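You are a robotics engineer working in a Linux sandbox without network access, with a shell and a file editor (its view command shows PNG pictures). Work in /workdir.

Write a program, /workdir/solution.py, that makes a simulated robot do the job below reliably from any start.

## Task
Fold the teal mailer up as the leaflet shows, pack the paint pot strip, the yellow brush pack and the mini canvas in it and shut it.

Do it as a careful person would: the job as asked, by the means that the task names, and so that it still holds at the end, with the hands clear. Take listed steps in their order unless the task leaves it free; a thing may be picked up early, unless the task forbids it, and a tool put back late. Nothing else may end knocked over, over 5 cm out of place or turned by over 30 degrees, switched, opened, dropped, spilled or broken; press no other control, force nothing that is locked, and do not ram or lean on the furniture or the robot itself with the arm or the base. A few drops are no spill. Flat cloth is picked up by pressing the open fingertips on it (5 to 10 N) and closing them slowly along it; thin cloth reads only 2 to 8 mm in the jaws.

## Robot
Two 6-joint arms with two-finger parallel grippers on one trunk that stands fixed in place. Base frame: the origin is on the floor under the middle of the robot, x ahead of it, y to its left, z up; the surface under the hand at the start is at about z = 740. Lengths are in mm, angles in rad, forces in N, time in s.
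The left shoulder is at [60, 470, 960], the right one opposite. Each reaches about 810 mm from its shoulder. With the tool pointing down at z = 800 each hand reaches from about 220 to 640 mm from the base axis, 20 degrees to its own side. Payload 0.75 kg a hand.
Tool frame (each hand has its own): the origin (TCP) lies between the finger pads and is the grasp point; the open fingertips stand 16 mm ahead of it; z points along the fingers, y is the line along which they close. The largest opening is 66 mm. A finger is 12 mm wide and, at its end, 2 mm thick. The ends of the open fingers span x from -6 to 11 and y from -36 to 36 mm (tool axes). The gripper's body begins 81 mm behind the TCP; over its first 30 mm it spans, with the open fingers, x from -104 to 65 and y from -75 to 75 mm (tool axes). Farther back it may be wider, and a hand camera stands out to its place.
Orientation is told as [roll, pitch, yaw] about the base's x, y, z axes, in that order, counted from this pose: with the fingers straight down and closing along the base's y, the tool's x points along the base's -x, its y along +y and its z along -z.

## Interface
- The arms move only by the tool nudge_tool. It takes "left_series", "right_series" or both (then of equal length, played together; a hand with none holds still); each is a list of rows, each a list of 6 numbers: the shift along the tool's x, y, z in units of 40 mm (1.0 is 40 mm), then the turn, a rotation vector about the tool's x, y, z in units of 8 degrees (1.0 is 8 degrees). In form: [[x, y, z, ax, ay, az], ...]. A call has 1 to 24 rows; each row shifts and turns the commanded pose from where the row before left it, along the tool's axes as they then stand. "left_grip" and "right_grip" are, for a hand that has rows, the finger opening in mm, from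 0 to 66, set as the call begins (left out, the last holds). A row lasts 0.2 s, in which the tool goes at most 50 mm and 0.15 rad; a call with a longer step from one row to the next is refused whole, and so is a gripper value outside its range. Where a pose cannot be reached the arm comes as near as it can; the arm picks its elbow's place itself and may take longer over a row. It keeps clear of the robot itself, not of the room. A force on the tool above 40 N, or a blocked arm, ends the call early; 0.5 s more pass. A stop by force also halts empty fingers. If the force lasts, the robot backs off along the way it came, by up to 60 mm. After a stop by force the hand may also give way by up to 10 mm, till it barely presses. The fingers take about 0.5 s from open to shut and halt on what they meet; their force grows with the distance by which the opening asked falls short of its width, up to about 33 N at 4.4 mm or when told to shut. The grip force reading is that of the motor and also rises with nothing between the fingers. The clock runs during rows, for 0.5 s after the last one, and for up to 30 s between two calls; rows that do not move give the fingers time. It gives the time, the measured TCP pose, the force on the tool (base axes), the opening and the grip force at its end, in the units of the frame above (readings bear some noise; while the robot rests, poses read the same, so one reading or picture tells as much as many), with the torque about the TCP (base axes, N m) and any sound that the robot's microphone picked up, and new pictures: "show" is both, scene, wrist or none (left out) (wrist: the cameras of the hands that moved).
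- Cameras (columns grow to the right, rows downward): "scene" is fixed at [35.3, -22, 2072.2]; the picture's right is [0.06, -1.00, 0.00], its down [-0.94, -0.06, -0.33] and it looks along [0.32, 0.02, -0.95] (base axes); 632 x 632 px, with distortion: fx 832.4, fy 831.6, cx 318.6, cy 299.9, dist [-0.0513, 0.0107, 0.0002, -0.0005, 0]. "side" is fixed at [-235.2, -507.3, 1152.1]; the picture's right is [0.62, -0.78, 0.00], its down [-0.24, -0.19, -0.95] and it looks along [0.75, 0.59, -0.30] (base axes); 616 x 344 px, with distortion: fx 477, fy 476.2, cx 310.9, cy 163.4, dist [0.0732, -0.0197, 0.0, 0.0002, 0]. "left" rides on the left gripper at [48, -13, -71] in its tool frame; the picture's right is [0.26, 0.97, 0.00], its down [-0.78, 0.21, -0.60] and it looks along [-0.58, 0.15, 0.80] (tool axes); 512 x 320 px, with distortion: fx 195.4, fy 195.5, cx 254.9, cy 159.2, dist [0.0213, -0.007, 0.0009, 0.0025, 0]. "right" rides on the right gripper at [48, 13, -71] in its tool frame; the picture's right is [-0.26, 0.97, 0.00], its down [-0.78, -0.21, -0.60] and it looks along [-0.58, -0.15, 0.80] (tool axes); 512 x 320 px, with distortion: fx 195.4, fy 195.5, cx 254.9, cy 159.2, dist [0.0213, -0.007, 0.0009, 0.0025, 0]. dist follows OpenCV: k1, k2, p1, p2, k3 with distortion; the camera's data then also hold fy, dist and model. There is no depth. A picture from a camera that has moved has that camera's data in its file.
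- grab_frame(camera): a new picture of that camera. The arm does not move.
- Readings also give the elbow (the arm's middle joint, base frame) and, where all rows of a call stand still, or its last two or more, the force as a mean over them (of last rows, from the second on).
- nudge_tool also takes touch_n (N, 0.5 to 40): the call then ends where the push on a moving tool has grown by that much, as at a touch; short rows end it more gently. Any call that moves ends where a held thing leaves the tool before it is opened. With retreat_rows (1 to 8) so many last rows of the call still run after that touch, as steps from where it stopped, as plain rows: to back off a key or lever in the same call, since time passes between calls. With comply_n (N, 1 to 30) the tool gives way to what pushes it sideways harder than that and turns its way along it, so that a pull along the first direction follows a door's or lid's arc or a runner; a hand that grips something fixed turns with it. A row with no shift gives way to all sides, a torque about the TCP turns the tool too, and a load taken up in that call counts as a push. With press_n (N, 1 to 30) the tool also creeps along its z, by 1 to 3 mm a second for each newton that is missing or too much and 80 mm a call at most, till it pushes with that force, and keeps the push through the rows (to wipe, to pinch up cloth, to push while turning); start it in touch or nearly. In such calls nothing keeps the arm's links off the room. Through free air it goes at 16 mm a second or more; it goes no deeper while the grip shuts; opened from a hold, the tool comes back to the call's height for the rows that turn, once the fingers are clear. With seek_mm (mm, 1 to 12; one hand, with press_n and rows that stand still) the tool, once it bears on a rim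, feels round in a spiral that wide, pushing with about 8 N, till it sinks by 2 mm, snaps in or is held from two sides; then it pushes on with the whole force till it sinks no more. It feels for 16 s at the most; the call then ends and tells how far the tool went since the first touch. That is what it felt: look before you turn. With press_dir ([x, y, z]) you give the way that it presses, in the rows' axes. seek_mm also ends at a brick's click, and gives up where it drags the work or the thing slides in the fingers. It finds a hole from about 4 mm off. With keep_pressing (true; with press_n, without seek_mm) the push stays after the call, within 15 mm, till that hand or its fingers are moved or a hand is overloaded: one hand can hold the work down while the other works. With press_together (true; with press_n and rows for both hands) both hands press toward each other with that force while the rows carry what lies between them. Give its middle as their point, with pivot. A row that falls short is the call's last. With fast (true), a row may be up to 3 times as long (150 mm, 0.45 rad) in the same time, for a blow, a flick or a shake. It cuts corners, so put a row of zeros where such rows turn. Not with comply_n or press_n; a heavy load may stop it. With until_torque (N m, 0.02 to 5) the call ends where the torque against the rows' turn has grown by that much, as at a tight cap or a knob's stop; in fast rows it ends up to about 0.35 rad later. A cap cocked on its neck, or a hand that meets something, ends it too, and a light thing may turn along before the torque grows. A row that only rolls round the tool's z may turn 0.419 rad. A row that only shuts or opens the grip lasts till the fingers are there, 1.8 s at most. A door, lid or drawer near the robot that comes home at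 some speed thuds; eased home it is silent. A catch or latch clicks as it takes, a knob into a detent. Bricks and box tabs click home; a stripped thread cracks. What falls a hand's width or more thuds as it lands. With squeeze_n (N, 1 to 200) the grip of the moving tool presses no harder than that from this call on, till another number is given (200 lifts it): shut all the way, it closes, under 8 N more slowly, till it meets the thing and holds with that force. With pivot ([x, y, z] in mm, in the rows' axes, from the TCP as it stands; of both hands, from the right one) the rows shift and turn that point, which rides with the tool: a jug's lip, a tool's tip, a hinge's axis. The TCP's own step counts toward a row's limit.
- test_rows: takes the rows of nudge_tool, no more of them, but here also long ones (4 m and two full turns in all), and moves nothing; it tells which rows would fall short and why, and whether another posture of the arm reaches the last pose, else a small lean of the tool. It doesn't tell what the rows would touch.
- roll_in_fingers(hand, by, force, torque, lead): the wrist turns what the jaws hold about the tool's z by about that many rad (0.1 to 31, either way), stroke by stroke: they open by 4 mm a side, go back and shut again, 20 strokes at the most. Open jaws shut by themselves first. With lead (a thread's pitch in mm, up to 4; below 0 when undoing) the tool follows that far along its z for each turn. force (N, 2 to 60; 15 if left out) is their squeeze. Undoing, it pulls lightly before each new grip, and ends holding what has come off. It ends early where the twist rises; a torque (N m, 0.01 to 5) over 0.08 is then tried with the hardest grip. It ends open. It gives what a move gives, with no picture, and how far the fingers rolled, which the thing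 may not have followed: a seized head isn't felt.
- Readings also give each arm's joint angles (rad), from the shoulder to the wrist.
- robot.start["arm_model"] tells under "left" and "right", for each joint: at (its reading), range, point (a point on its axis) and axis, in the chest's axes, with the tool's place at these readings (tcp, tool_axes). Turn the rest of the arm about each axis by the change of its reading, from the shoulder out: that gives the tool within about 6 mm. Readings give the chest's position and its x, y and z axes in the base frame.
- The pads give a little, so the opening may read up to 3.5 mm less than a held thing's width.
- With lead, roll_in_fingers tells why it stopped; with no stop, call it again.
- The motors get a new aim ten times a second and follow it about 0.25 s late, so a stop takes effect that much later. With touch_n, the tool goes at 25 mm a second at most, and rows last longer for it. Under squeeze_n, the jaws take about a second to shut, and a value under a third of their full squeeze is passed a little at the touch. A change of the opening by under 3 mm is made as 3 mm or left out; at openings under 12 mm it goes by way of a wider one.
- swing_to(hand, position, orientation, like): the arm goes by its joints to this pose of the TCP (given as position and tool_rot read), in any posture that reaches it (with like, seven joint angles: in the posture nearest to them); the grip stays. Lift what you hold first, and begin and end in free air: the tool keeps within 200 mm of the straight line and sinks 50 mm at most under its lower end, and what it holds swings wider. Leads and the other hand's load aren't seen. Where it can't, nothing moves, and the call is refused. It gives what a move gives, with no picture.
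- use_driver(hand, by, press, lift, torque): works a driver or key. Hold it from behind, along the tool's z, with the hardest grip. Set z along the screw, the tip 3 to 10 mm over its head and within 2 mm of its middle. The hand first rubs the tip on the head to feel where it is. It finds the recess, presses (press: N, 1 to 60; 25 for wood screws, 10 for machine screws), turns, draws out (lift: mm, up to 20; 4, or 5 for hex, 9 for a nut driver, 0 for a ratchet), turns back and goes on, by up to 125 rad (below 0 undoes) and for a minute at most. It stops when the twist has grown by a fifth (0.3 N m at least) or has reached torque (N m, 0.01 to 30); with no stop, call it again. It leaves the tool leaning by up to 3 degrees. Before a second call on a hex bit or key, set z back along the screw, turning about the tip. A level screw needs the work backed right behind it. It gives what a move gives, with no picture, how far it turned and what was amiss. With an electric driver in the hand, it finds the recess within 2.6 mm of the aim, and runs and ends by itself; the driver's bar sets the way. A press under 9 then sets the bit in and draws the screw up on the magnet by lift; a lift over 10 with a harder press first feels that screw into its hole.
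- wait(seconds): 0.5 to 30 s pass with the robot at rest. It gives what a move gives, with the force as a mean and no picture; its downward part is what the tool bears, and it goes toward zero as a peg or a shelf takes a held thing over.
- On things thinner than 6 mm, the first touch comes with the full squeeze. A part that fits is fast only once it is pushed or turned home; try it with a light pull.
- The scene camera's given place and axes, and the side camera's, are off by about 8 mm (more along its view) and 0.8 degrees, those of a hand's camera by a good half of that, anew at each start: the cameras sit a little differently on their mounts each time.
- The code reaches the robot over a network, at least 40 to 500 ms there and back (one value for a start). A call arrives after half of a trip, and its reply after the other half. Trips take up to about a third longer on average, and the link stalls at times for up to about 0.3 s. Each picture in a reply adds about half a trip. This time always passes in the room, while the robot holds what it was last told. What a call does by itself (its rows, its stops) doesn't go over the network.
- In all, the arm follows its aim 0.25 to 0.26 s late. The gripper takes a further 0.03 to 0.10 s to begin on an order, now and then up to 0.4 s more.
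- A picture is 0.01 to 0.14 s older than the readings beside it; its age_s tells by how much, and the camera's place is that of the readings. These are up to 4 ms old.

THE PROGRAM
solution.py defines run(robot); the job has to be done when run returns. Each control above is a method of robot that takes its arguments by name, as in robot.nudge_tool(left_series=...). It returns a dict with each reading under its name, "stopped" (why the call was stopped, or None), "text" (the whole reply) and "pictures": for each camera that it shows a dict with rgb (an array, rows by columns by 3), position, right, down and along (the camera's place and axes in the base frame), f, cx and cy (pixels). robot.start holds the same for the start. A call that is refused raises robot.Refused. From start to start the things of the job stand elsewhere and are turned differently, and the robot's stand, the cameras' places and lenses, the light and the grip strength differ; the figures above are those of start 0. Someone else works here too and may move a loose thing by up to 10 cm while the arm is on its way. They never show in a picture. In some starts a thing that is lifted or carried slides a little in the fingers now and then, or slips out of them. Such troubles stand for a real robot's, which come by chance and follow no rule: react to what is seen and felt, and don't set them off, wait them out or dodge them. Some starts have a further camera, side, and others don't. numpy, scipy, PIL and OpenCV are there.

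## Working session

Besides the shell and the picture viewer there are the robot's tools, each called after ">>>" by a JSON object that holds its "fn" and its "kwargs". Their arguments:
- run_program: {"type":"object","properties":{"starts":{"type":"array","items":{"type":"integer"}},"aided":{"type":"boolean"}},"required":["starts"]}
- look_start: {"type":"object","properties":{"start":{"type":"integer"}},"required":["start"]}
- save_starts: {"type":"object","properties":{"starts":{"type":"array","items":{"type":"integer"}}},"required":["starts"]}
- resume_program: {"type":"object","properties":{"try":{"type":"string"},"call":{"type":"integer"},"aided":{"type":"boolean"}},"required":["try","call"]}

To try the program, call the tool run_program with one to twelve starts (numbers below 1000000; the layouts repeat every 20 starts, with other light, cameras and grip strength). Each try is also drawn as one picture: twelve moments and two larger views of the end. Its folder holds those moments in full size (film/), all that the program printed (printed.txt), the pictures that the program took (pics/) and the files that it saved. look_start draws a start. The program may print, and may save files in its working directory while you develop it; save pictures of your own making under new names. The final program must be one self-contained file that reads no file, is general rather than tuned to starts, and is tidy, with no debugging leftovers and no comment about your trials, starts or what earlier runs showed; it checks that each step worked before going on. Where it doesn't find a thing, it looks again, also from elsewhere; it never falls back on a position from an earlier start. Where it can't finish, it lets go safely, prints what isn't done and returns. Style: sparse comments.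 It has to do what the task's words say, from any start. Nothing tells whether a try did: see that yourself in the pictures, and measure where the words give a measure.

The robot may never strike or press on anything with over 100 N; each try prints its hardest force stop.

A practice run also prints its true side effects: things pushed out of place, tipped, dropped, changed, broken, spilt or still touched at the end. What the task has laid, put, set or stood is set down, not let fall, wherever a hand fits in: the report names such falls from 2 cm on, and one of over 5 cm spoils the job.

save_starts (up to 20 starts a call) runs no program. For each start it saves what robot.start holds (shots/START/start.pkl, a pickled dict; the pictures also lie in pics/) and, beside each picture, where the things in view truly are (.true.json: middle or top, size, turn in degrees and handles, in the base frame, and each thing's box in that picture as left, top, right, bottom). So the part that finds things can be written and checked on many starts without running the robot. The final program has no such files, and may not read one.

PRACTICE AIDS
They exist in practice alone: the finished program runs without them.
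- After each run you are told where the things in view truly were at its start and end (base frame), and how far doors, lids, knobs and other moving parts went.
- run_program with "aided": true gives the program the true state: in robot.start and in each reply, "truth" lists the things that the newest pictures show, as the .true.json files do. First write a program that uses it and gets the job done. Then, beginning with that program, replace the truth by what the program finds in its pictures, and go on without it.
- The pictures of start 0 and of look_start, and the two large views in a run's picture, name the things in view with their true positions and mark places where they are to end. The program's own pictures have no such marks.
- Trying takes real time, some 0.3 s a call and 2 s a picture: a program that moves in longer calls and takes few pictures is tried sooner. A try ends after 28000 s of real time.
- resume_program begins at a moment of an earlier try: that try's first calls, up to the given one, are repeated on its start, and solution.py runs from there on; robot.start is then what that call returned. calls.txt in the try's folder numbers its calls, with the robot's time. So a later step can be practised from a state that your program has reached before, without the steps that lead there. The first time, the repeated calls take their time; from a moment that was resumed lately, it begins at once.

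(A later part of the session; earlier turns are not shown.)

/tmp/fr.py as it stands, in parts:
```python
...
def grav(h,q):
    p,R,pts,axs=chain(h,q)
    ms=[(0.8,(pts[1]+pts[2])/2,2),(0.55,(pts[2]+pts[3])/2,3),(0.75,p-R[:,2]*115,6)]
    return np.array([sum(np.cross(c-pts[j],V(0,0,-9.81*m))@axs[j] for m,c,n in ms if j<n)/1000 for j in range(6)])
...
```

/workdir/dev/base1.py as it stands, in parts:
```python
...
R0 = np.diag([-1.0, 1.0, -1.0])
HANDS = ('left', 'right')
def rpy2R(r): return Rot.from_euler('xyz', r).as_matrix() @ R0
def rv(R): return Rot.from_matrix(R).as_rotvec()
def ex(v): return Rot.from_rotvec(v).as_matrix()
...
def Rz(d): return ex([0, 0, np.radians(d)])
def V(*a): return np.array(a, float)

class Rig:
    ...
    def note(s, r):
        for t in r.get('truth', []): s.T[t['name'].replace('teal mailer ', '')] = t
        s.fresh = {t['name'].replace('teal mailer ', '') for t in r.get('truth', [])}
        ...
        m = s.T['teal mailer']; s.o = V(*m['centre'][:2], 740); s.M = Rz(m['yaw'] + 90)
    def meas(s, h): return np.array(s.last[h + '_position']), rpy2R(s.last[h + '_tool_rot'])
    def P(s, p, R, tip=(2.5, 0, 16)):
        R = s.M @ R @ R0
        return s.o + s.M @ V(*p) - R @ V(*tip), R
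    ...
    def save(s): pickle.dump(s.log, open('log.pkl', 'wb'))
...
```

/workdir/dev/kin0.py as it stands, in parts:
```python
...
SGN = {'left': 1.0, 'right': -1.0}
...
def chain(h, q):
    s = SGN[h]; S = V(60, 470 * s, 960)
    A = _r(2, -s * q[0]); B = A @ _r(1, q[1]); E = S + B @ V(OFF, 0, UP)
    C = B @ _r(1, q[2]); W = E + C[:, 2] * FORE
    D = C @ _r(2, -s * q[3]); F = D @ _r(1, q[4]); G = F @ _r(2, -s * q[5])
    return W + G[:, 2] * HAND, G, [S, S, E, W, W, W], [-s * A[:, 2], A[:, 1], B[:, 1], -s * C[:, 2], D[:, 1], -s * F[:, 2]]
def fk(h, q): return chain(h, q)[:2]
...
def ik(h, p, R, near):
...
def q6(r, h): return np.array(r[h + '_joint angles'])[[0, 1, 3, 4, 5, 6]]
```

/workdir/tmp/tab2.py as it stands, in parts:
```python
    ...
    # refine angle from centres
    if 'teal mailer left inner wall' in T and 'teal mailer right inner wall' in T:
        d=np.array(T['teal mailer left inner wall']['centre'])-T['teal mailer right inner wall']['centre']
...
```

```bash
cd /workdir/dev && cat > vis0.py <<'E'
from scipy import ndimage as ndi
from scipy.optimize import least_squares
def project(cam, X):
    x = X[..., 0] / X[..., 2]; y = X[..., 1] / X[..., 2]
    k1, k2, p1, p2, k3 = cam['dist']; r2 = np.minimum(x * x + y * y, 3.2)
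    g = 1 + r2 * (k1 + r2 * (k2 + r2 * k3))
    return np.stack([cam['f'] * (x * g + 2 * p1 * x * y + p2 * (r2 + 2 * x * x)) + cam['cx'],
                     cam['fy'] * (y * g + p1 * (r2 + 2 * y * y) + 2 * p2 * x * y) + cam['cy']], -1)
def camR(cam):
    u, _, vt = np.linalg.svd(np.array([cam['right'], cam['down'], cam['along']]).T); return u @ vt
def true_pose(truth):
    T = {t['name'].replace('teal mailer ', ''): t for t in truth}
    ref = {'teal mailer': (0, 0), 'back wall': (91.1, 0), 'front wall': (-90.9, 0), 'lid': (180.4, 0), 'tuck flap': (266, 0)}
    for n, s in (('left', 1), ('right', -1)):
        ref.update({n + ' back ear': (89.7, s * 127.3), n + ' front ear': (-89.7, s * 127.3), n + ' inner wall': (0, s * 198.35), n + ' outer wall': (0, s * 133), n + ' wall top': (0, s * 165.8), n + ' lid wing': (181.7, s * 113.8)})
    a = np.array([complex(*ref[n]) for n in T if n in ref]); b = np.array([complex(*T[n]['centre'][:2]) for n in T if n in ref])
    r = np.sum((b - b.mean()) * np.conj(a - a.mean())); r /= abs(r); o = b.mean() - r * a.mean()
    return V(o.real, o.imag, 740), Rz(np.degrees(np.angle(r)))
HALF = [(-110, 0), (-113, 7), (-120, 10), (-120, 100), (-118.5, 135), (-106, 157), (-66, 157), (-61.5, 157), (-61.5, 162.4), (-57.5, 166), (-55, 227.5), (55, 227.5), (57.5, 166), (61.5, 162.4), (61.5, 157), (106, 157), (118.5, 135), (119, 103), (123, 100), (130, 116), (150, 131), (173, 142), (217, 142), (233, 96), (240, 92), (243, 87), (278, 87), (288, 82), (292, 72), (292, 0)]
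def samples(half, ds=4):
    poly = np.array(half + [(u, -v) for u, v in half[-2:0:-1]], float); P = []; N = []
    for a, b in zip(poly, np.roll(poly, -1, 0)):
        L = np.linalg.norm(b - a); n = int(L / ds)
        for i in range(n):
            P.append(a + (b - a) * (i + .5) / n); N.append(np.array([-(b - a)[1], (b - a)[0]]) / L)
    return np.array(P), np.array(N)
def fit_flat(cam, o, M, half=HALF):
    rgb = cam['rgb'].astype(np.float32); sm = cv2.GaussianBlur(rgb, (0, 0), 0.7)
    teal = (sm[..., 1] - sm[..., 0]) / (sm[..., 1] + sm[..., 0] + 20); lum = sm.mean(2)
    P2, N2 = samples(half); P = np.c_[P2, np.full(len(P2), 2.7)]; N = np.c_[N2, np.zeros(len(P2))]
    Rc = M.T @ camR(cam); c = M.T @ (cam['position'] - o); H, W = teal.shape
    for rad in (30, 22, 15, 10, 6, 4, 3, 3):
        X = (P - c) @ Rc; a = project(cam, X); t = project(cam, (P + np.cross(N, [0, 0, 1.]) - c) @ Rc) - a
        n = np.c_[-t[:, 1], t[:, 0]]; n /= np.linalg.norm(n, axis=1)[:, None] + 1e-9
        n *= np.sign(np.sum(n * (project(cam, (P + N - c) @ Rc) - a), 1))[:, None]
        d = np.arange(-rad - 3, rad + 3.01, .5); xy = (a[:, None] + n[:, None] * d[None, :, None]).astype(np.float32)
        g = lambda im: cv2.remap(im, xy[..., 0], xy[..., 1], cv2.INTER_LINEAR, borderValue=np.nan)
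        T = g(teal); Lm = g(lum)
        sc = (T[:, 4:-8] - T[:, 8:-4]); ok = (T[:, :-12] > .15) & (T[:, 12:] < 0.0) & (Lm[:, 12:] > .8 * Lm[:, :-12])
        sc = np.where(ok & np.isfinite(sc), sc, 0) * (1 - .3 * (d[6:-6] / rad) ** 2)
        k = sc.argmax(1); good = (sc.max(1) > .08) & (X[:, 2] > 20) & (k > 0) & (k < sc.shape[1] - 1); i = np.arange(len(k)); k = np.clip(k, 1, sc.shape[1] - 2)
        off = d[6:-6][k] + .25 * np.clip((sc[i, k + 1] - sc[i, k - 1]) / (2 * sc[i, k] - sc[i, k + 1] - sc[i, k - 1] + 1e-9), -1, 1)
        if good.sum() < 30: return None
        tg = (a + n * off[:, None])[good]; ng = n[good]; Pg = P[good]
        f = lambda x: np.r_[np.sum((project(cam, (Pg - c - x[:3]) @ (ex(x[3:] / 200) @ Rc)) - tg) * ng, 1), x * (0.3 if rad > 8 else 0.02)]
        r = least_squares(f, np.zeros(6), loss='cauchy', f_scale=max(.5, rad / 5))
        c = c + r.x[:3]; Rc = ex(r.x[3:] / 200) @ Rc
    return c, Rc, good.sum(), np.median(np.abs(r.fun[:-6])), r.jac
E
cat > /tmp/pnp.py <<'E'
for f in ('base1','kin0','vis0'): exec(open(f'/workdir/dev/{f}.py').read())
out=[];acc=0;wacc=0
u,v=np.meshgrid(np.arange(300,-130,-0.25),np.arange(240,-10,-0.25),indexing='ij')
for st in (16,7,13,5):
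    L=pickle.load(open(f'/workdir/runs/006_start{st}/log.pkl','rb'))
    o,M=true_pose(sum((r['truth'] for r in L),[])); prev={}
    for r in L:
        for h in HANDS:
            q=q6(r,h); qc=ik(h,*r['cmd'][h],q)
            if h in r['pictures']:
                cam=r['pictures'][h]; x=fit_flat(cam,o,M)
                if x is not None and x[3]<.6 and x[2]>60:
                    pm=np.array(r[h+'_position']); Rm=rpy2R(r[h+'_tool_rot'])
                    out.append(dict(st=st,h=h,c=o+M@x[0],Rc=M@x[1],c0=cam['position'],R0=camR(cam),p=pm,R=Rm,q=ik(h,pm,Rm,q),qc=qc,dq=qc-prev[h],n=x[2],res=x[3],tag=r['tag']))
                    for s in (1,-1):
                        X=(np.stack([u,s*v,0*u+2.7],-1)-x[0])@x[1]; a=project(cam,X).astype(np.float32)
                        im=cv2.remap(cam['rgb'],a[...,0],a[...,1],cv2.INTER_LINEAR).astype(np.float32)
                        msk=cv2.erode((cv2.GaussianBlur(cam['rgb'].max(2),(0,0),2)>55).astype(np.uint8),np.ones((5,5)))
                        w=cv2.remap(msk,a[...,0],a[...,1],cv2.INTER_NEAREST)*(X[...,2]>20)*(X[...,2]>.6*np.linalg.norm(X,axis=-1))*(x[0][2]/np.linalg.norm(X,axis=-1))**6*(150/np.linalg.norm(X,axis=-1))**3
                        acc=acc+im*w[...,None];wacc=wacc+w
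            prev[h]=qc
print(len(out),np.median([o['res'] for o in out]))
pickle.dump(out,open('/workdir/tmp/pnp.pkl','wb'))
im=np.clip(acc/(wacc[...,None]+1e-9)*1.3,0,255).astype(np.uint8)[...,::-1].copy()
np.save('/workdir/tmp/avg.npy',im)
E
time python3 /tmp/pnp.py
cat > /tmp/draw.py <<'E'
for f in ('base1','kin0','vis0'): exec(open(f'/workdir/dev/{f}.py').read())
im=np.load('/workdir/tmp/avg.npy')
px=lambda u,v:(int(round((240-v)*4)),int(round((300-u)*4)))
for u in range(-120,300,20): cv2.line(im,px(u,240),px(u,236),(0,0,0)); cv2.putText(im,str(u),px(u-1,235),0,.45,(0,0,0))
for v in range(0,240,20): cv2.line(im,px(300,v),px(297,v),(0,0,0)); cv2.putText(im,str(v),px(293,v+3),0,.45,(0,0,0))
for p in HALF: cv2.circle(im,px(*p),2,(0,0,255),-1)
cv2.imwrite('/workdir/tmp/m.png',im)
E
python3 /tmp/draw.py
```

```text
232 0.2647779547896694
real	2m48.020s
user	2m32.772s
sys	0m18.016s
```

View /workdir/tmp/m.png

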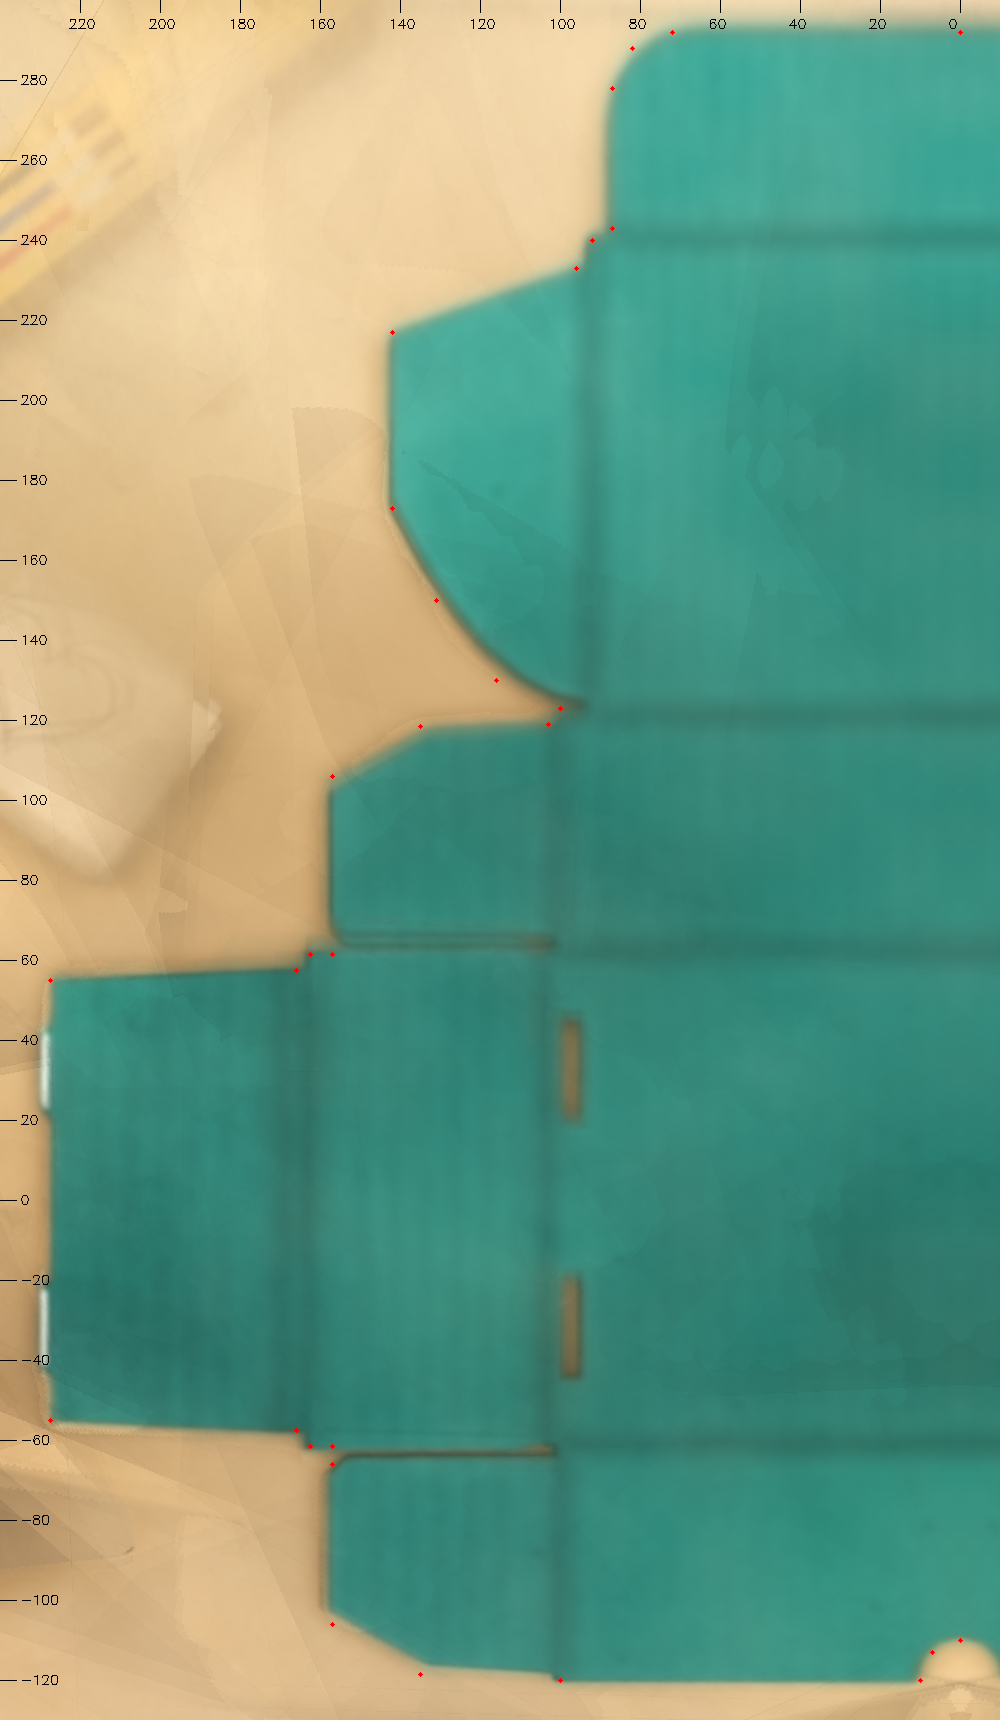

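```bash
cd /workdir/dev && python3 - <<'E'
import re
s=open('vis0.py').read()
s=re.sub(r"HALF = .*\n","HALF = [(-110, 0), (-113, 7), (-120, 10), (-120, 101), (-117.8, 102), (-116, 133), (-102, 157), (-67, 157), (-61.5, 155), (-61.5, 163), (-58, 164), (-55, 226.7), (55, 226.7), (58, 164), (61.5, 163), (61.5, 155), (67, 157), (102, 157), (116, 133), (118, 102), (122, 95), (125, 100), (129, 107.5), (136, 117), (148, 127.5), (172, 141.5), (216, 141.5), (233, 94), (240.5, 93), (241, 88), (274, 88), (283, 85.5), (289.5, 79), (292, 70), (292, 0)]\n",s)
open('vis0.py','w').write(s)
s=open('/tmp/pnp.py').read()
s=s.replace("for s in (1,-1):","for s in ():").split("im=np.clip")[0]
open('/tmp/pnp.py','w').write(s)
E
time python3 /tmp/pnp.py
cat > /tmp/err.py <<'E'
for f in ('base1','kin0','vis0'): exec(open(f'/workdir/dev/{f}.py').read())
out=pickle.load(open('/workdir/tmp/pnp.pkl','rb'))
for st,h in ((16,'left'),(7,'right')):
  for o in out:
    if o['st']==st and o['h']==h:
        dR=o['Rc']@o['R0'].T; tip=o['p']+o['R']@V(2.5,0,16); tt=o['c']+dR@(tip-o['c0'])
        print(o['tag'][0],o['n'],'%.2f'%o['res'],'q',np.round(np.degrees(o['q'])),'tiperr',tt-tip,'rot base',np.degrees(rv(dR)),'tool',o['R'].T@np.degrees(rv(dR)))
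  print()
E
python3 /tmp/err.py
```

```text
232 0.1677100693878194
b 139 0.32 q [40. 47. 57. 31. 68. 45.] tiperr [ 1.8  6.  16.8] rot base [-2.7  3.5  2.6] tool [ 2.7  2.8 -3.4]
b 253 0.25 q [ 46.  17. 120.  14.  25. -12.] tiperr [-1.8  8.2  8.1] rot base [-1.9  2.7  4.5] tool [ 1.7  0.  -5.3]
b 196 0.17 q [ 29.  33. 102.  69.  48. -43.] tiperr [ 4.7  7.1 15.4] rot base [-2.7  2.8  3.9] tool [ 2.6 -2.  -4.4]
s 209 0.18 q [ 29.  35. 102.  69.  48. -43.] tiperr [ 4.5  6.9 15.8] rot base [-2.7  2.8  4. ] tool [ 2.6 -2.  -4.5]
b 122 0.14 q [51. 29. 86.  3. 65. 69.] tiperr [-4.  -2.1 11.1] rot base [-1.2  2.5  4.1] tool [ 0.5  2.7 -4.1]
b 180 0.37 q [53. 39. 74. -1. 69. 34.] tiperr [-4.4  4.2 11.5] rot base [-2.2  3.1  3.8] tool [ 3.1  2.3 -3.7]
b 206 0.12 q [ 48.  22. 112.  50.  31.  30.] tiperr [ 2.2  2.1 13.7] rot base [-1.9  2.8  4.2] tool [ 1.9  0.8 -5. ]
s 202 0.13 q [ 47.  21. 113.  49.  31.  29.] tiperr [ 1.6  2.3 13.5] rot base [-1.9  2.7  4.2] tool [ 1.9  0.7 -5. ]
b 109 0.23 q [43. 53. 55. 31. 76. 37.] tiperr [ 2.3  3.1 17.7] rot base [-1.9  3.2  3. ] tool [ 3.   2.2 -3. ]
b 164 0.10 q [ 43.  47.  54.  16.  81. -81.] tiperr [ 4.6  6.6 11.2] rot base [-1.6  3.4  2.9] tool [ 1.3 -3.4 -3.1]
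b 151 0.21 q [ 45.  30. 100.  32.  19.  16.] tiperr [-1.9  5.6 10.1] rot base [-2.2  3.3  4.2] tool [ 0.8  0.5 -5.7]
s 152 0.25 q [ 45.  30. 100.  31.  19.  18.] tiperr [-2.1  5.9 10.1] rot base [-2.2  3.3  4.3] tool [ 0.7  0.5 -5.8]
b 213 0.13 q [ 50.  31.  94.  12.  58. -44.] tiperr [ 0.2  6.3 10.8] rot base [-1.3  2.8  4.3] tool [ 2.5 -1.9 -4.2]
b 159 0.12 q [ 47.  26. 100.  58.  33. -46.] tiperr [ 2.5  8.6 10.5] rot base [-2.3  3.5  3.4] tool [ 1.7 -1.6 -4.9]
b 191 0.16 q [ 42.  15. 115.  45.  26.  19.] tiperr [ 0.7  4.3 12. ] rot base [-2.6  3.   4. ] tool [ 1.8  0.6 -5.3]
s 191 0.16 q [ 42.  14. 115.  44.  27.  20.] tiperr [ 0.5  4.  11.9] rot base [-2.6  3.   4. ] tool [ 1.7  0.6 -5.3]
b 180 0.22 q [46. 42. 62. 22. 61. 22.] tiperr [-3.   5.2 13.6] rot base [-2.1  3.3  2.9] tool [ 2.6  1.1 -4. ]
b 67 0.11 q [48. 22. 96.  1. 67. 76.] tiperr [-1.8 -7.7 11. ] rot base [0.4 3.  4.5] tool [-1.6  2.9 -4.3]
b 235 0.17 q [ 37.  24. 107.  36.  61.   9.] tiperr [ 3.3 -0.1 17.2] rot base [-1.6  2.8  4.2] tool [ 3.4  0.9 -3.9]
s 225 0.17 q [ 37.  24. 108.  37.  62.  10.] tiperr [ 3.2 -0.2 17. ] rot base [-1.6  2.6  4.2] tool [ 3.5  0.8 -3.8]
b 175 0.11 q [ 49.  25. 108.  75.  26. -48.] tiperr [ 2.6  7.2 10.8] rot base [-2.4  3.3  3.8] tool [ 1.5 -1.5 -5.1]
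b 149 0.08 q [ 35.  59.  57.  52.  71. -88.] tiperr [11.   8.5 11.7] rot base [-2.1  3.6  2.2] tool [ 0.9 -3.6 -2.9]
b 178 0.17 q [ 45.  13. 117.   5.  27.  34.] tiperr [-6.   4.9 10.2] rot base [-1.9  2.7  4.7] tool [ 0.7  1.1 -5.6]
s 179 0.17 q [ 44.  12. 117.   5.  27.  34.] tiperr [-5.9  5.   9.6] rot base [-2.   2.7  4.6] tool [ 0.7  1.  -5.5]
b 224 0.13 q [ 46.  27.  90.  20.  74. -56.] tiperr [ 2.3  5.6 12.7] rot base [-1.4  3.1  3.7] tool [ 2.4 -2.8 -3.3]
b 168 0.10 q [ 43.  56.  39.  26.  75. -77.] tiperr [ 6.3  9.1 10.4] rot base [-1.8  4.   1.9] tool [ 1.6 -3.2 -3.1]
b 266 0.21 q [47. 36. 81. 23. 68. 18.] tiperr [-0.3  1.8 15.4] rot base [-1.5  3.   3.7] tool [ 3.2  1.2 -3.6]
s 256 0.18 q [48. 36. 81. 23. 68. 18.] tiperr [-0.4  2.  15.8] rot base [-1.5  3.   3.7] tool [ 3.2  1.2 -3.6]
b 185 0.24 q [39. 55. 46. 28. 86.  0.] tiperr [ 0.2  5.7 16.7] rot base [-1.9  3.1  2.8] tool [ 3.7  0.1 -2.7]

b 178 0.22 q [ 28.  35.  90.  51.  57. -11.] tiperr [-6.3 -2.   0.6] rot base [ 0.7 -2.6  3.3] tool [ 0.1  0.2 -4.3]
b 247 0.15 q [ 10.  19. 113.  48.  65. -35.] tiperr [-6.2 -3.6 -0.5] rot base [ 0.5 -2.4  3.3] tool [ 0.2  0.5 -4.1]
b 248 0.20 q [ 29.  17. 119.  21.  54. -59.] tiperr [-0.4 -4.6  0.7] rot base [ 0.8 -0.8  4.3] tool [-0.   0.3 -4.4]
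s 240 0.18 q [ 30.  16. 119.  21.  54. -59.] tiperr [-0.5 -4.8  0.3] rot base [ 0.8 -0.8  4.3] tool [-0.   0.3 -4.4]
b 204 0.17 q [ 16.  20. 115.  55.  50. -24.] tiperr [-6.9 -1.8  1.6] rot base [-0.1 -2.3  3.5] tool [ 0.2  0.5 -4.2]
b 139 0.15 q [ 53.  24. 101. -29.  49.  27.] tiperr [-3.8  1.1  4.8] rot base [-0.8 -0.   4. ] tool [-0.3 -0.9 -4. ]
b 190 0.16 q [ 43.  26. 111.  74.  43.   7.] tiperr [-6.5  1.3  3. ] rot base [ 0.7 -2.9  3.3] tool [ 0.3  0.4 -4.4]
s 188 0.15 q [ 44.  26. 112.  74.  43.   6.] tiperr [-6.7  0.9  3. ] rot base [ 0.8 -2.9  3.3] tool [ 0.3  0.4 -4.4]
b 199 0.13 q [  20.   19.  124.   59.   56. -102.] tiperr [-3.  -4.2 -2.8] rot base [ 0.6 -2.2  3.8] tool [-0.9  0.7 -4.3]
b 236 0.14 q [ 24.   7. 124.  31.  49. -62.] tiperr [-2.4 -4.3  0. ] rot base [ 0.2 -1.5  4.2] tool [-0.1  0.3 -4.4]
b 112 0.18 q [ 40.  22. 100.  13.  71.  73.] tiperr [-1.6  3.3  3. ] rot base [ 0.4 -0.9  3.9] tool [ 0.1 -1.1 -3.8]
s 108 0.16 q [ 40.  24. 100.  14.  71.  73.] tiperr [-1.4  3.7  2.8] rot base [ 0.4 -0.8  3.8] tool [ 0.2 -1.  -3.8]
b 166 0.22 q [ 38.   5. 130.  16.  26.  54.] tiperr [-5.7  2.3  1.9] rot base [-0.4 -2.3  4.3] tool [-0.9 -0.5 -4.8]
b 200 0.07 q [  27.   32.   88.   41.   72. -120.] tiperr [ 4.  -1.8 -2. ] rot base [ 0.4 -1.6  4. ] tool [-1.3  0.5 -4.1]
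b 153 0.18 q [ 48.  16. 113. -15.  33.  35.] tiperr [-5.5  0.8  2.8] rot base [-0.6 -1.2  4.3] tool [-0.5 -0.9 -4.4]
s 152 0.17 q [ 49.  18. 112. -15.  33.  35.] tiperr [-6.1  1.5  3.8] rot base [-0.6 -1.   4.3] tool [-0.5 -0.7 -4.3]
b 111 0.21 q [ 30.  28. 117.  68.  45.   3.] tiperr [-6.9  0.6  2.6] rot base [ 0.7 -2.6  3.4] tool [ 0.2  0.3 -4.3]
b 144 0.09 q [  38.   26.  125.  101.   30. -103.] tiperr [-6.2 -0.2 -1.7] rot base [ 0.  -2.6  4. ] tool [-1.1  0.3 -4.7]
b 174 0.16 q [ 38.  17. 114.  15.  65. -16.] tiperr [-1.  -3.4  2.8] rot base [ 1.2 -0.5  4.1] tool [ 0.5 -0.1 -4.3]
s 180 0.17 q [ 38.  16. 113.  15.  65. -15.] tiperr [-1.1 -3.4  2.9] rot base [ 1.2 -0.5  4.1] tool [ 0.4 -0.1 -4.3]
b 160 0.27 q [34. 31. 95. 22. 56. 38.] tiperr [-4.4  0.9  3.3] rot base [ 0.5 -1.5  3.9] tool [ 0.  -0.5 -4.2]
b 223 0.17 q [49. 34. 76. 11. 83.  1.] tiperr [-1.6 -2.   4. ] rot base [ 1.1 -0.5  3.7] tool [ 0.4 -0.4 -3.8]
b 179 0.19 q [ 45.  16. 115.   6.  26.  20.] tiperr [-6.6  0.6  2.8] rot base [-0.5 -1.8  4.1] tool [-0.5 -0.5 -4.5]
s 184 0.13 q [ 45.  14. 115.   5.  26.  21.] tiperr [-6.3  0.5  2.4] rot base [-0.5 -1.9  4.2] tool [-0.6 -0.6 -4.5]
b 148 0.18 q [36. 25. 90.  1. 72. 13.] tiperr [-2.3 -1.3  4.7] rot base [ 0.5 -0.1  4. ] tool [ 0.1 -0.4 -4. ]
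b 185 0.38 q [39. 49. 59. 21. 83. 67.] tiperr [-3.1  1.6  3.4] rot base [ 1.2 -1.6  3.5] tool [-0.4 -0.9 -3.9]
b 227 0.16 q [ 32.  34.  90.  17.  74. -75.] tiperr [ 2.3 -3.2  0.8] rot base [ 0.8 -0.5  4.1] tool [-0.1  0.8 -4.1]
s 227 0.16 q [ 31.  34.  90.  17.  74. -76.] tiperr [ 1.6 -3.1  1. ] rot base [ 0.8 -0.5  4. ] tool [-0.   0.8 -4.1]
b 165 0.16 q [ 47.  21. 105.  42.  47.  -9.] tiperr [-4.4 -1.7  1.6] rot base [ 1.1 -2.2  3.9] tool [-0.2  0.  -4.6]

real	0m12.439s
user	0m12.269s
sys	0m0.300s
```

```bash
cd /workdir/dev && cat > /tmp/err2.py <<'E'
for f in ('base1','kin0','vis0'): exec(open(f'/workdir/dev/{f}.py').read())
np.set_printoptions(precision=2)
exec('def grav'+open('/tmp/fr.py').read().split('def grav')[1].split('for st in')[0])
out=pickle.load(open('/workdir/tmp/pnp.pkl','rb'))
def model(o,x,mode):
    h=o['h'];G=grav(h,o['q'])
    dq=np.radians(x[:6]).copy()
    if 'g' in mode: dq+=np.radians(x[12:18])*G*np.array([0,1,1,1,1,0])
    if 'b' in mode: dq+=np.radians(x[18:24])*np.sign(o['dq'])
    if 's' in mode: dq+=np.radians(x[30:36])*np.sign(G)*np.array([0,0,0,1,1,0])
    p,R=fk(h,o['q']+dq)
    if 'B' in mode:
        S=V(60,470*SGN[h],833);E=ex(np.radians(V(x[27],x[28],0))); p=S+E@(p-S)+x[24:27];R=E@R
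    cl=o['R'].T@(o['c0']-o['p']); Rl=o['R'].T@o['R0']
    return p+R@(cl+x[6:9]), R@ex(np.radians(x[9:12]))@Rl
def res(x,O,mode):
    r=[]
    for o in O:
        c,Rc=model(o,x,mode); dR=o['Rc']@Rc.T; tip=o['R']@V(2.5,0,16)+o['p']-o['c0']
        r.append(np.r_[o['c']+dR@tip-c-tip, rv(dR)*100])
    return np.array(r)
for mode in ('','g','gb','gbB'):
  print('mode',mode)
  for st in (16,7,13,5):
    for h in HANDS:
        O=[o for o in out if o['st']==st and o['h']==h and o['n']>120]
        r=least_squares(lambda x:np.r_[res(x,O,mode).ravel(),x*.03],np.zeros(36),loss='soft_l1');x=r.x
        print(st,h[0],'rms',np.sqrt((res(x,O,mode)**2).mean(0)),*([] if mode in('','g') else ['q',x[:6],'cam',x[6:12],'g',x[13:17],'b',x[18:24],'B',x[24:29]]))
E
python3 /tmp/err2.py
```

```text
mode 
16 l rms [0.88 0.97 0.87 0.42 0.38 0.3 ]
16 r rms [1.22 1.64 1.   0.79 0.69 0.62]
7 l rms [1.22 1.88 0.91 0.9  0.86 0.88]
7 r rms [0.78 0.77 0.66 0.24 0.29 0.23]
13 l rms [2.19 1.43 1.23 0.55 0.5  0.92]
13 r rms [0.68 0.52 0.54 0.19 0.28 0.23]
5 l rms [0.77 0.76 0.46 0.26 0.33 0.25]
5 r rms [0.74 0.79 0.74 0.35 0.35 0.37]
mode g
16 l rms [0.91 0.91 0.8  0.41 0.39 0.31]
16 r rms [0.98 1.32 0.92 0.94 0.66 0.46]
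7 l rms [1.   1.56 1.   1.12 0.64 0.61]
7 r rms [0.71 0.72 0.59 0.22 0.39 0.18]
13 l rms [1.92 1.25 0.97 0.63 0.6  1.  ]
13 r rms [0.7  0.51 0.52 0.18 0.25 0.24]
5 l rms [0.78 0.76 0.45 0.26 0.33 0.25]
5 r rms [0.67 0.79 0.7  0.38 0.24 0.39]
mode gb
16 l rms [0.84 0.91 0.79 0.44 0.39 0.35] q [ -1.23  -0.43   0.32   2.81   1.01 -12.78] cam [  0.56 -12.87  -8.52   0.34  -0.04 -14.43] g [ 0.06 -0.25 -1.52 -0.24] b [ 0.03  0.01 -0.   -0.01  0.04  0.1 ] B [0. 0. 0. 0. 0.]
16 r rms [0.94 1.32 0.92 0.93 0.66 0.45] q [ 0.52 -1.98  1.87  1.33 -4.23  0.26] cam [ 5.17 -0.09 -0.47  0.38 -0.68 -0.52] g [ 0.06  0.23  1.92 -0.96] b [ 0.04 -0.01 -0.02  0.03 -0.02  0.03] B [0. 0. 0. 0. 0.]
7 l rms [0.88 1.55 0.99 1.1  0.66 0.62] q [ 0.53 -2.43  1.2   1.69 -4.36 -6.68] cam [-10.07  -3.2   12.6   -0.1   -0.35  -6.82] g [0.07 0.51 2.2  0.6 ] b [ 0.01 -0.04 -0.09  0.08  0.04 -0.08] B [0. 0. 0. 0. 0.]
7 r rms [0.7  0.7  0.59 0.22 0.39 0.22] q [ 0.57 -0.22  0.4  -0.84  0.06 -3.01] cam [ 4.66 -1.3  -1.97 -0.62 -0.24 -0.13] g [ 0.03 -0.26  1.16  0.56] b [ 0.01 -0.02 -0.01  0.07 -0.02  0.03] B [0. 0. 0. 0. 0.]
13 l rms [1.9  1.26 0.94 0.62 0.58 1.01] q [ -1.49  -1.96   1.68   5.42  -2.22 -17.41] cam [ -6.94  -8.21  -0.72  -0.18  -0.58 -18.17] g [0.07 0.1  1.29 2.08] b [ 0.03  0.04  0.07  0.05 -0.01  0.06] B [0. 0. 0. 0. 0.]
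13 r rms [0.65 0.51 0.49 0.18 0.27 0.25] q [ 0.36  0.04 -0.04 -1.27 -0.1  -0.63] cam [  7.37   4.84 -10.39   0.16  -0.41   3.56] g [ 0.01  0.05 -0.4  -0.11] b [ 0.01 -0.02  0.02 -0.03 -0.04  0.01] B [0. 0. 0. 0. 0.]
5 l rms [0.67 0.73 0.45 0.26 0.34 0.27] q [-0.85  0.33 -0.13  2.09  0.54 -3.2 ] cam [ 2.16  2.35  6.31 -0.42 -0.12 -0.54] g [-0.04 -0.01 -0.33 -0.08] b [-0.03  0.   -0.06 -0.05  0.   -0.03] B [0. 0. 0. 0. 0.]
5 r rms [0.65 0.78 0.72 0.38 0.25 0.37] q [ -0.24   0.28   0.16   0.41   0.93 -10.41] cam [ 5.19  3.72 -7.41 -0.02 -0.1   6.03] g [ 0.   -0.24 -0.71  0.25] b [-0.01 -0.01  0.01 -0.03  0.04 -0.02] B [0. 0. 0. 0. 0.]
mode gbB
16 l rms [0.75 0.89 0.8  0.44 0.31 0.26] q [-0.92 -0.72  0.97  3.17  1.02 -3.56] cam [ 4.34 -5.45 -8.27  0.24 -0.18 -5.39] g [ 0.11 -0.21  0.07  0.07] b [ 0.03  0.   -0.02  0.    0.03  0.07] B [ 6.02 -1.01 -2.78 -0.56 -0.53]
16 r rms [0.74 0.71 0.71 0.46 0.34 0.3 ] q [-0.27  0.28  0.21  1.   -3.8   0.9 ] cam [ 5.12 -0.99 -2.51  0.43 -0.46 -1.64] g [-0.04  0.07  0.27 -0.95] b [ 0.01 -0.01 -0.02  0.01 -0.01  0.04] B [-10.98   0.45   0.26   0.24  -0.06]
7 l rms [0.48 0.43 0.4  0.19 0.25 0.31] q [-0.5   0.12 -0.87  1.38 -3.65 -7.73] cam [-11.11  -3.33   8.87   0.03   0.16  -7.28] g [-0.04  0.1  -0.03 -0.38] b [ 0.01 -0.02 -0.03  0.05  0.03 -0.05] B [-16.22   1.66  -0.25   0.28   0.18]
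7 r rms [0.61 0.51 0.52 0.24 0.31 0.19] q [ 0.23 -0.49 -0.14 -1.2   0.11 -3.91] cam [ 4.26 -0.61 -3.47 -0.53 -0.11  0.59] g [ 0.01 -0.11 -0.08  0.23] b [-0.   -0.01  0.    0.04  0.    0.03] B [-3.73  1.54 -1.84 -0.04  0.48]
13 l rms [1.68 1.03 0.64 0.48 0.29 0.92] q [ -1.43  -0.7    0.56   5.45  -1.74 -16.33] cam [ -7.78  -7.98  -2.78  -0.33  -0.1  -17.3 ] g [ 0.02 -0.17 -0.26  0.84] b [-0.02  0.02  0.05  0.07 -0.05  0.05] B [-4.34  6.26 -2.73  0.28 -0.13]
13 r rms [0.51 0.55 0.4  0.17 0.21 0.21] q [ 0.33 -0.35  0.33 -1.11  0.    2.18] cam [  8.23   1.99 -11.43   0.06  -0.4    0.74] g [ 0.05  0.03 -0.15 -0.46] b [ 0.02 -0.01  0.01 -0.04 -0.02 -0.01] B [ 1.48  1.51 -3.29  0.04 -0.4 ]
5 l rms [0.65 0.66 0.43 0.21 0.29 0.24] q [-0.56 -0.3   0.48  2.24  0.39 -3.58] cam [ 2.33  1.75  7.04 -0.46 -0.18 -1.06] g [ 0.01 -0.03  0.05  0.01] b [-0.02 -0.   -0.04 -0.05 -0.   -0.02] B [ 3.73  0.25  0.1  -0.02 -0.03]
5 r rms [0.58 0.67 0.63 0.32 0.17 0.34] q [-0.09 -0.93  0.59  0.28  0.79 -7.85] cam [ 5.79  1.98 -7.13  0.1  -0.1   3.61] g [ 0.04 -0.09 -0.48  0.23] b [ 0.01 -0.02 -0.01 -0.03  0.05 -0.02] B [ 2.64  0.77 -2.62  0.06  0.38]
```

```bash
cd /workdir/dev && cat > /tmp/err3.py <<'E'
for f in ('base1','kin0','vis0'): exec(open(f'/workdir/dev/{f}.py').read())
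np.set_printoptions(precision=2)
exec('def grav'+open('/tmp/fr.py').read().split('def grav')[1].split('for st in')[0])
out=pickle.load(open('/workdir/tmp/pnp.pkl','rb'))
# linearised about a first fit
def tw(p,a,o): return np.r_[np.cross(a,p-o),a*100]
def feats(o,dq):
    h=o['h'];q=o['q']+dq;p,R,pts,axs=chain(h,q);G=grav(h,q);tip=p+R@V(2.5,0,16);D=np.radians(1)
    cam=p+R@V(48,0,-71)
    F={}
    F['q']=([tw(tip,axs[j],pts[j])*D for j in range(6)],3)
    F['camt']=([np.r_[R[:,i],0,0,0] for i in range(3)],8)
    F['camr']=([tw(tip,R[:,i],cam)*D for i in range(3)],.7)
    F['Bt']=([np.r_[np.eye(3)[i],0,0,0] for i in range(3)],8)
    F['Br']=([tw(tip,np.eye(3)[i],pts[0])*D for i in range(2)],.5)
    F['g']=([tw(tip,axs[j],pts[j])*D*G[j] for j in (1,2,3,4)],.3)
    F['len']=([np.r_[(pts[j+1]-pts[j])/300,0,0,0] for j in (1,2)],5)
    F['gain']=([tw(tip,axs[j],pts[j])*D*(q[j]-[.7,.5,1.6,.5,.9,0][j]) for j in range(6)],1)
    F['b']=([tw(tip,axs[j],pts[j])*D*np.sign(o['dq'][j]) for j in range(6)],.2)
    F['sg']=([tw(tip,axs[j],pts[j])*D*np.tanh(G[j]/.05) for j in (3,4)],.5)
    F['ax']=([tw(tip,np.cross(axs[j],axs[j+1]),pts[j+1])*D for j in (0,2,3,4)],.5)
    return F,p,R
sets=['q camt camr','q camt camr Bt','q camt camr Bt Br','q camt camr Bt g','q camt camr Bt len','q camt camr Bt gain','q camt camr Bt b','q camt camr Bt sg','q camt camr Bt ax','q camt camr Bt Br g len gain ax']
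tab={s:[] for s in sets}
for st in (16,7,13,5):
  for h in HANDS:
    O=[o for o in out if o['st']==st and o['h']==h and o['n']>120]
    dq=np.zeros(6)
    for it in range(3):
        Y=[];FF=[]
        for o in O:
            F,p,R=feats(o,dq);FF.append(F)
            cl=o['R'].T@(o['c0']-o['p']); Rl=o['R'].T@o['R0']
            Rt=o['Rc']@Rl.T; pt=o['c']-Rt@cl
            Y.append(np.r_[pt+Rt@V(2.5,0,16)-p-R@V(2.5,0,16),rv(Rt@R.T)*100])
        Y=np.array(Y)
        for s in (sets if it==2 else sets[1:2]):
            A=np.array([np.array([c*F[k][1] for k in s.split() for c in F[k][0]]).T for F in FF])
            def sol(A,Y):
                A=A.reshape(-1,A.shape[-1]);Y=Y.ravel();w=np.ones(len(Y))
                for _ in range(4):
                    x=np.linalg.solve((A.T*w)@A+.25*np.eye(A.shape[1]),(A.T*w)@Y);w=1/(1+(Y-A@x)**2)
                return x
            x=sol(A,Y)
            if it<2: dq+=np.radians(x[:6]*3);continue
            grp=np.cumsum([o['tag']=='big' for o in O])
            R_=np.concatenate([Y[grp==k]-A[grp==k]@sol(A[grp!=k],Y[grp!=k]) for k in set(grp)])
            tab[s].append(np.median(np.linalg.norm(R_[:,:3],axis=1)))
            if s==sets[-1] or s==sets[1]:
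                i=0;t=''
                for k in s.split(): n=len(F[k][0]); t+=' %s %s'%(k,x[i:i+n]*F[k][1]+(np.degrees(dq) if k=='q' else 0)); i+=n
                print(st,h[0],t)
for s in sets: print(np.array(tab[s]),round(np.mean(tab[s]),2),s)
E
python3 /tmp/err3.py
```

```text
16 l  q [-0.81 -0.26  0.06  3.12  0.91  1.87] camt [ 5.97 -0.28 -7.77] camr [ 0.38 -0.25  0.  ] Bt [4.52 1.63 0.34]
16 l  q [-0.92  0.3   1.17  3.07  0.81  1.87] camt [ 5.86 -0.59 -8.29] camr [ 0.28 -0.26  0.  ] Bt [ 4.35  0.5  -4.65] Br [-0.17 -0.45] g [-0.12 -0.17 -0.01 -0.05] len [ 3.05 -0.52] gain [ 0.05  0.22 -0.46 -0.09 -0.13  0.06] ax [-0.42 -0.03  0.14  0.15]
16 r  q [-0.07 -0.29  0.32  0.87 -3.7  -0.39] camt [ 4.63  0.4  -2.15] camr [ 0.29 -0.41 -0.  ] Bt [-10.67  -1.3   -0.58]
16 r  q [-0.2  -1.14  1.52  0.81 -3.58 -0.61] camt [ 4.72  0.54 -3.45] camr [ 0.4  -0.44 -0.02] Bt [-7.9   2.32 -2.8 ] Br [ 0.19 -0.04] g [ 0.1  -0.3   0.08 -0.13] len [-1.5 -1.4] gain [ 0.4  -0.35 -0.13 -0.03  0.33  0.04] ax [-0.22  0.12  0.01  0.04]
7 l  q [-0.47  0.12 -0.59  1.3  -3.63 -0.38] camt [-9.33  1.45  9.08] camr [ 0.02  0.15 -0.01] Bt [-15.36   1.25  -0.62]
7 l  q [-0.47  0.03 -1.06  1.29 -3.54 -0.39] camt [-9.37  1.43  8.78] camr [ 0.01  0.13 -0.01] Bt [-13.23  -0.71  -0.21] Br [0.04 0.07] g [-0.02  0.19 -0.03  0.02] len [-2.43 -0.98] gain [ 0.21  0.58  0.48 -0.09  0.4  -0.13] ax [ 0.08  0.03 -0.   -0.05]
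7 r  q [ 0.25 -0.13 -0.4  -1.14  0.08 -3.28] camt [ 4.33 -1.25 -3.51] camr [-0.68 -0.02  0.01] Bt [-2.94  1.6  -2.56]
7 r  q [ 0.31  0.85 -0.04 -1.37 -0.   -3.18] camt [ 4.33 -1.15 -2.92] camr [-0.47 -0.11  0.01] Bt [-2.47  1.08 -3.87] Br [0.16 0.26] g [-0.23  0.03  0.01  0.03] len [2.62 0.3 ] gain [ 0.11  0.82 -0.16  0.01  0.08  0.03] ax [-0.15  0.13  0.13 -0.02]
13 l  q [-1.55 -0.44  0.21  5.25 -1.88  0.87] camt [-3.07  5.08 -1.85] camr [-0.36 -0.18 -0.03] Bt [-5.36  5.1  -0.97]
13 l  q [-1.42  0.71  0.76  5.17 -1.77  0.75] camt [-3.06  4.89 -3.36] camr [-0.24 -0.08 -0.02] Bt [-5.11  5.04 -6.86] Br [-0.05 -0.17] g [-0.22 -0.11  0.01  0.06] len [ 3.44 -1.46] gain [-0.04  0.77 -0.3   0.22 -0.13 -0.09] ax [-0.34  0.56  0.18  0.08]
13 r  q [ 0.27 -0.02  0.17 -1.21 -0.03  2.9 ] camt [  8.38   1.52 -10.63] camr [ 0.13 -0.41 -0.01] Bt [-0.14  0.87 -1.  ]
13 r  q [ 0.29 -0.02 -0.28 -1.5   0.15  2.98] camt [  8.38   1.22 -11.07] camr [ 0.05 -0.45 -0.  ] Bt [ 0.68  2.57 -3.62] Br [-0.05 -0.37] g [ 0.    0.17 -0.06  0.09] len [-0.36 -1.63] gain [ 0.31  0.46  0.5   0.02  0.42 -0.03] ax [-0.47  0.27  0.1   0.04]
5 l  q [-0.52 -0.27  0.33  2.22  0.4  -2.49] camt [2.4  2.51 7.12] camr [-0.44 -0.17 -0.02] Bt [3.67 0.91 0.12]
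5 l  q [-0.4  -0.66  0.85  2.1   0.43 -2.38] camt [2.51 2.49 6.64] camr [-0.42 -0.2  -0.02] Bt [ 5.74 -0.39 -3.04] Br [-0.08 -0.08] g [ 0.02 -0.04  0.07 -0.05] len [ 1.14 -1.25] gain [0.27 0.09 0.04 0.01 0.15 0.03] ax [-0.21  0.32  0.19  0.08]
5 r  q [ 0.   -0.33  0.18  0.49  0.79 -4.17] camt [ 6.7  -1.74 -6.76] camr [-0.03 -0.15  0.01] Bt [ 3.31 -0.17 -1.77]
5 r  q [-0.01  0.59  0.74  0.11  0.68 -4.11] camt [ 6.79 -1.48 -8.26] camr [ 0.12 -0.14  0.01] Bt [ 2.43 -0.11 -3.44] Br [0.06 0.12] g [-0.15 -0.16 -0.16  0.03] len [1.8  0.25] gain [-0.35  0.07 -0.52  0.07  0.04  0.01] ax [-0.39  0.14  0.18  0.02]
[1.82 1.92 2.52 1.28 2.27 0.76 1.09 1.28] 1.62 q camt camr
[1.32 1.32 0.8  1.04 1.51 0.84 0.97 1.17] 1.12 q camt camr Bt
[1.29 1.35 0.81 0.97 1.54 0.98 0.95 1.16] 1.13 q camt camr Bt Br
[1.42 1.31 0.86 1.08 1.46 0.86 1.1  1.24] 1.17 q camt camr Bt g
[1.39 1.4  0.83 0.89 1.45 0.89 0.99 1.19] 1.13 q camt camr Bt len
[1.35 1.25 0.81 0.92 1.43 0.95 1.02 1.04] 1.1 q camt camr Bt gain
[1.36 1.38 0.81 0.98 1.42 0.9  1.1  1.22] 1.15 q camt camr Bt b
[1.31 1.14 0.88 1.01 1.48 0.81 0.91 1.2 ] 1.09 q camt camr Bt sg
[1.54 1.34 0.76 0.98 1.43 0.89 0.99 1.15] 1.13 q camt camr Bt ax
[1.49 1.32 0.86 0.89 1.51 0.94 1.07 1.02] 1.14 q camt camr Bt Br g len gain ax
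```

```bash
cd /workdir/dev && cat > /tmp/env.py <<'E'
for f in ('base1','kin0','vis0'): exec(open(f'/workdir/dev/{f}.py').read())
import json,glob
outs=[];lines=[]
for s in range(20):
    d=pickle.load(open(f'/workdir/shots/{s}/start.pkl','rb'))
    o,M=true_pose(sum((json.load(open(f))['things'] for f in glob.glob(f'/workdir/shots/{s}/pics/*.true.json')),[]))
    cam=d['pictures']['scene']; x=fit_flat(cam,o,M)
    # keep the given tilt, shift to the true blank
    c=cam['position'].copy();Rc=camR(cam); c2=o+M@x[0];R2=M@x[1]
    P=o+samples(HALF)[0]@M[:,:2].T+[0,0,2.7]; tg=project(cam,(P-c2)@R2)
    r=least_squares(lambda y:np.r_[(project(cam,(P-c-y[:3])@(ex(y[3:]/1000)@Rc))-tg).ravel()/3,y[:3]/8,y[3:]/10],np.zeros(6))
    c=c+r.x[:3];Rc=ex(r.x[3:]/1000)@Rc
    X,Y=np.meshgrid(np.arange(950,50,-2.5),np.arange(600,-600,-2.5),indexing='ij')
    a=project(cam,(np.stack([X,Y,0*X+740],-1)-c)@Rc).astype(np.float32)
    im=cv2.remap(cam['rgb'][...,::-1],a[...,0],a[...,1],cv2.INTER_LINEAR); im=(255*(im/255.)**.6).astype(np.uint8)
    for xx in range(100,950,100): cv2.line(im,(0,int((950-xx)/2.5)),(12,int((950-xx)/2.5)),(0,255,255)); cv2.line(im,(235,int((950-xx)/2.5)),(245,int((950-xx)/2.5)),(0,255,255))
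    cv2.putText(im,'%d camx %.0f'%(s,c[0]),(15,15),0,.5,(0,255,255))
    outs.append(im)
cv2.imwrite('/workdir/tmp/m.png',np.vstack([np.hstack(outs[i:i+4]) for i in range(0,20,4)]))
E
python3 /tmp/env.py
```

```text
(no output)
```

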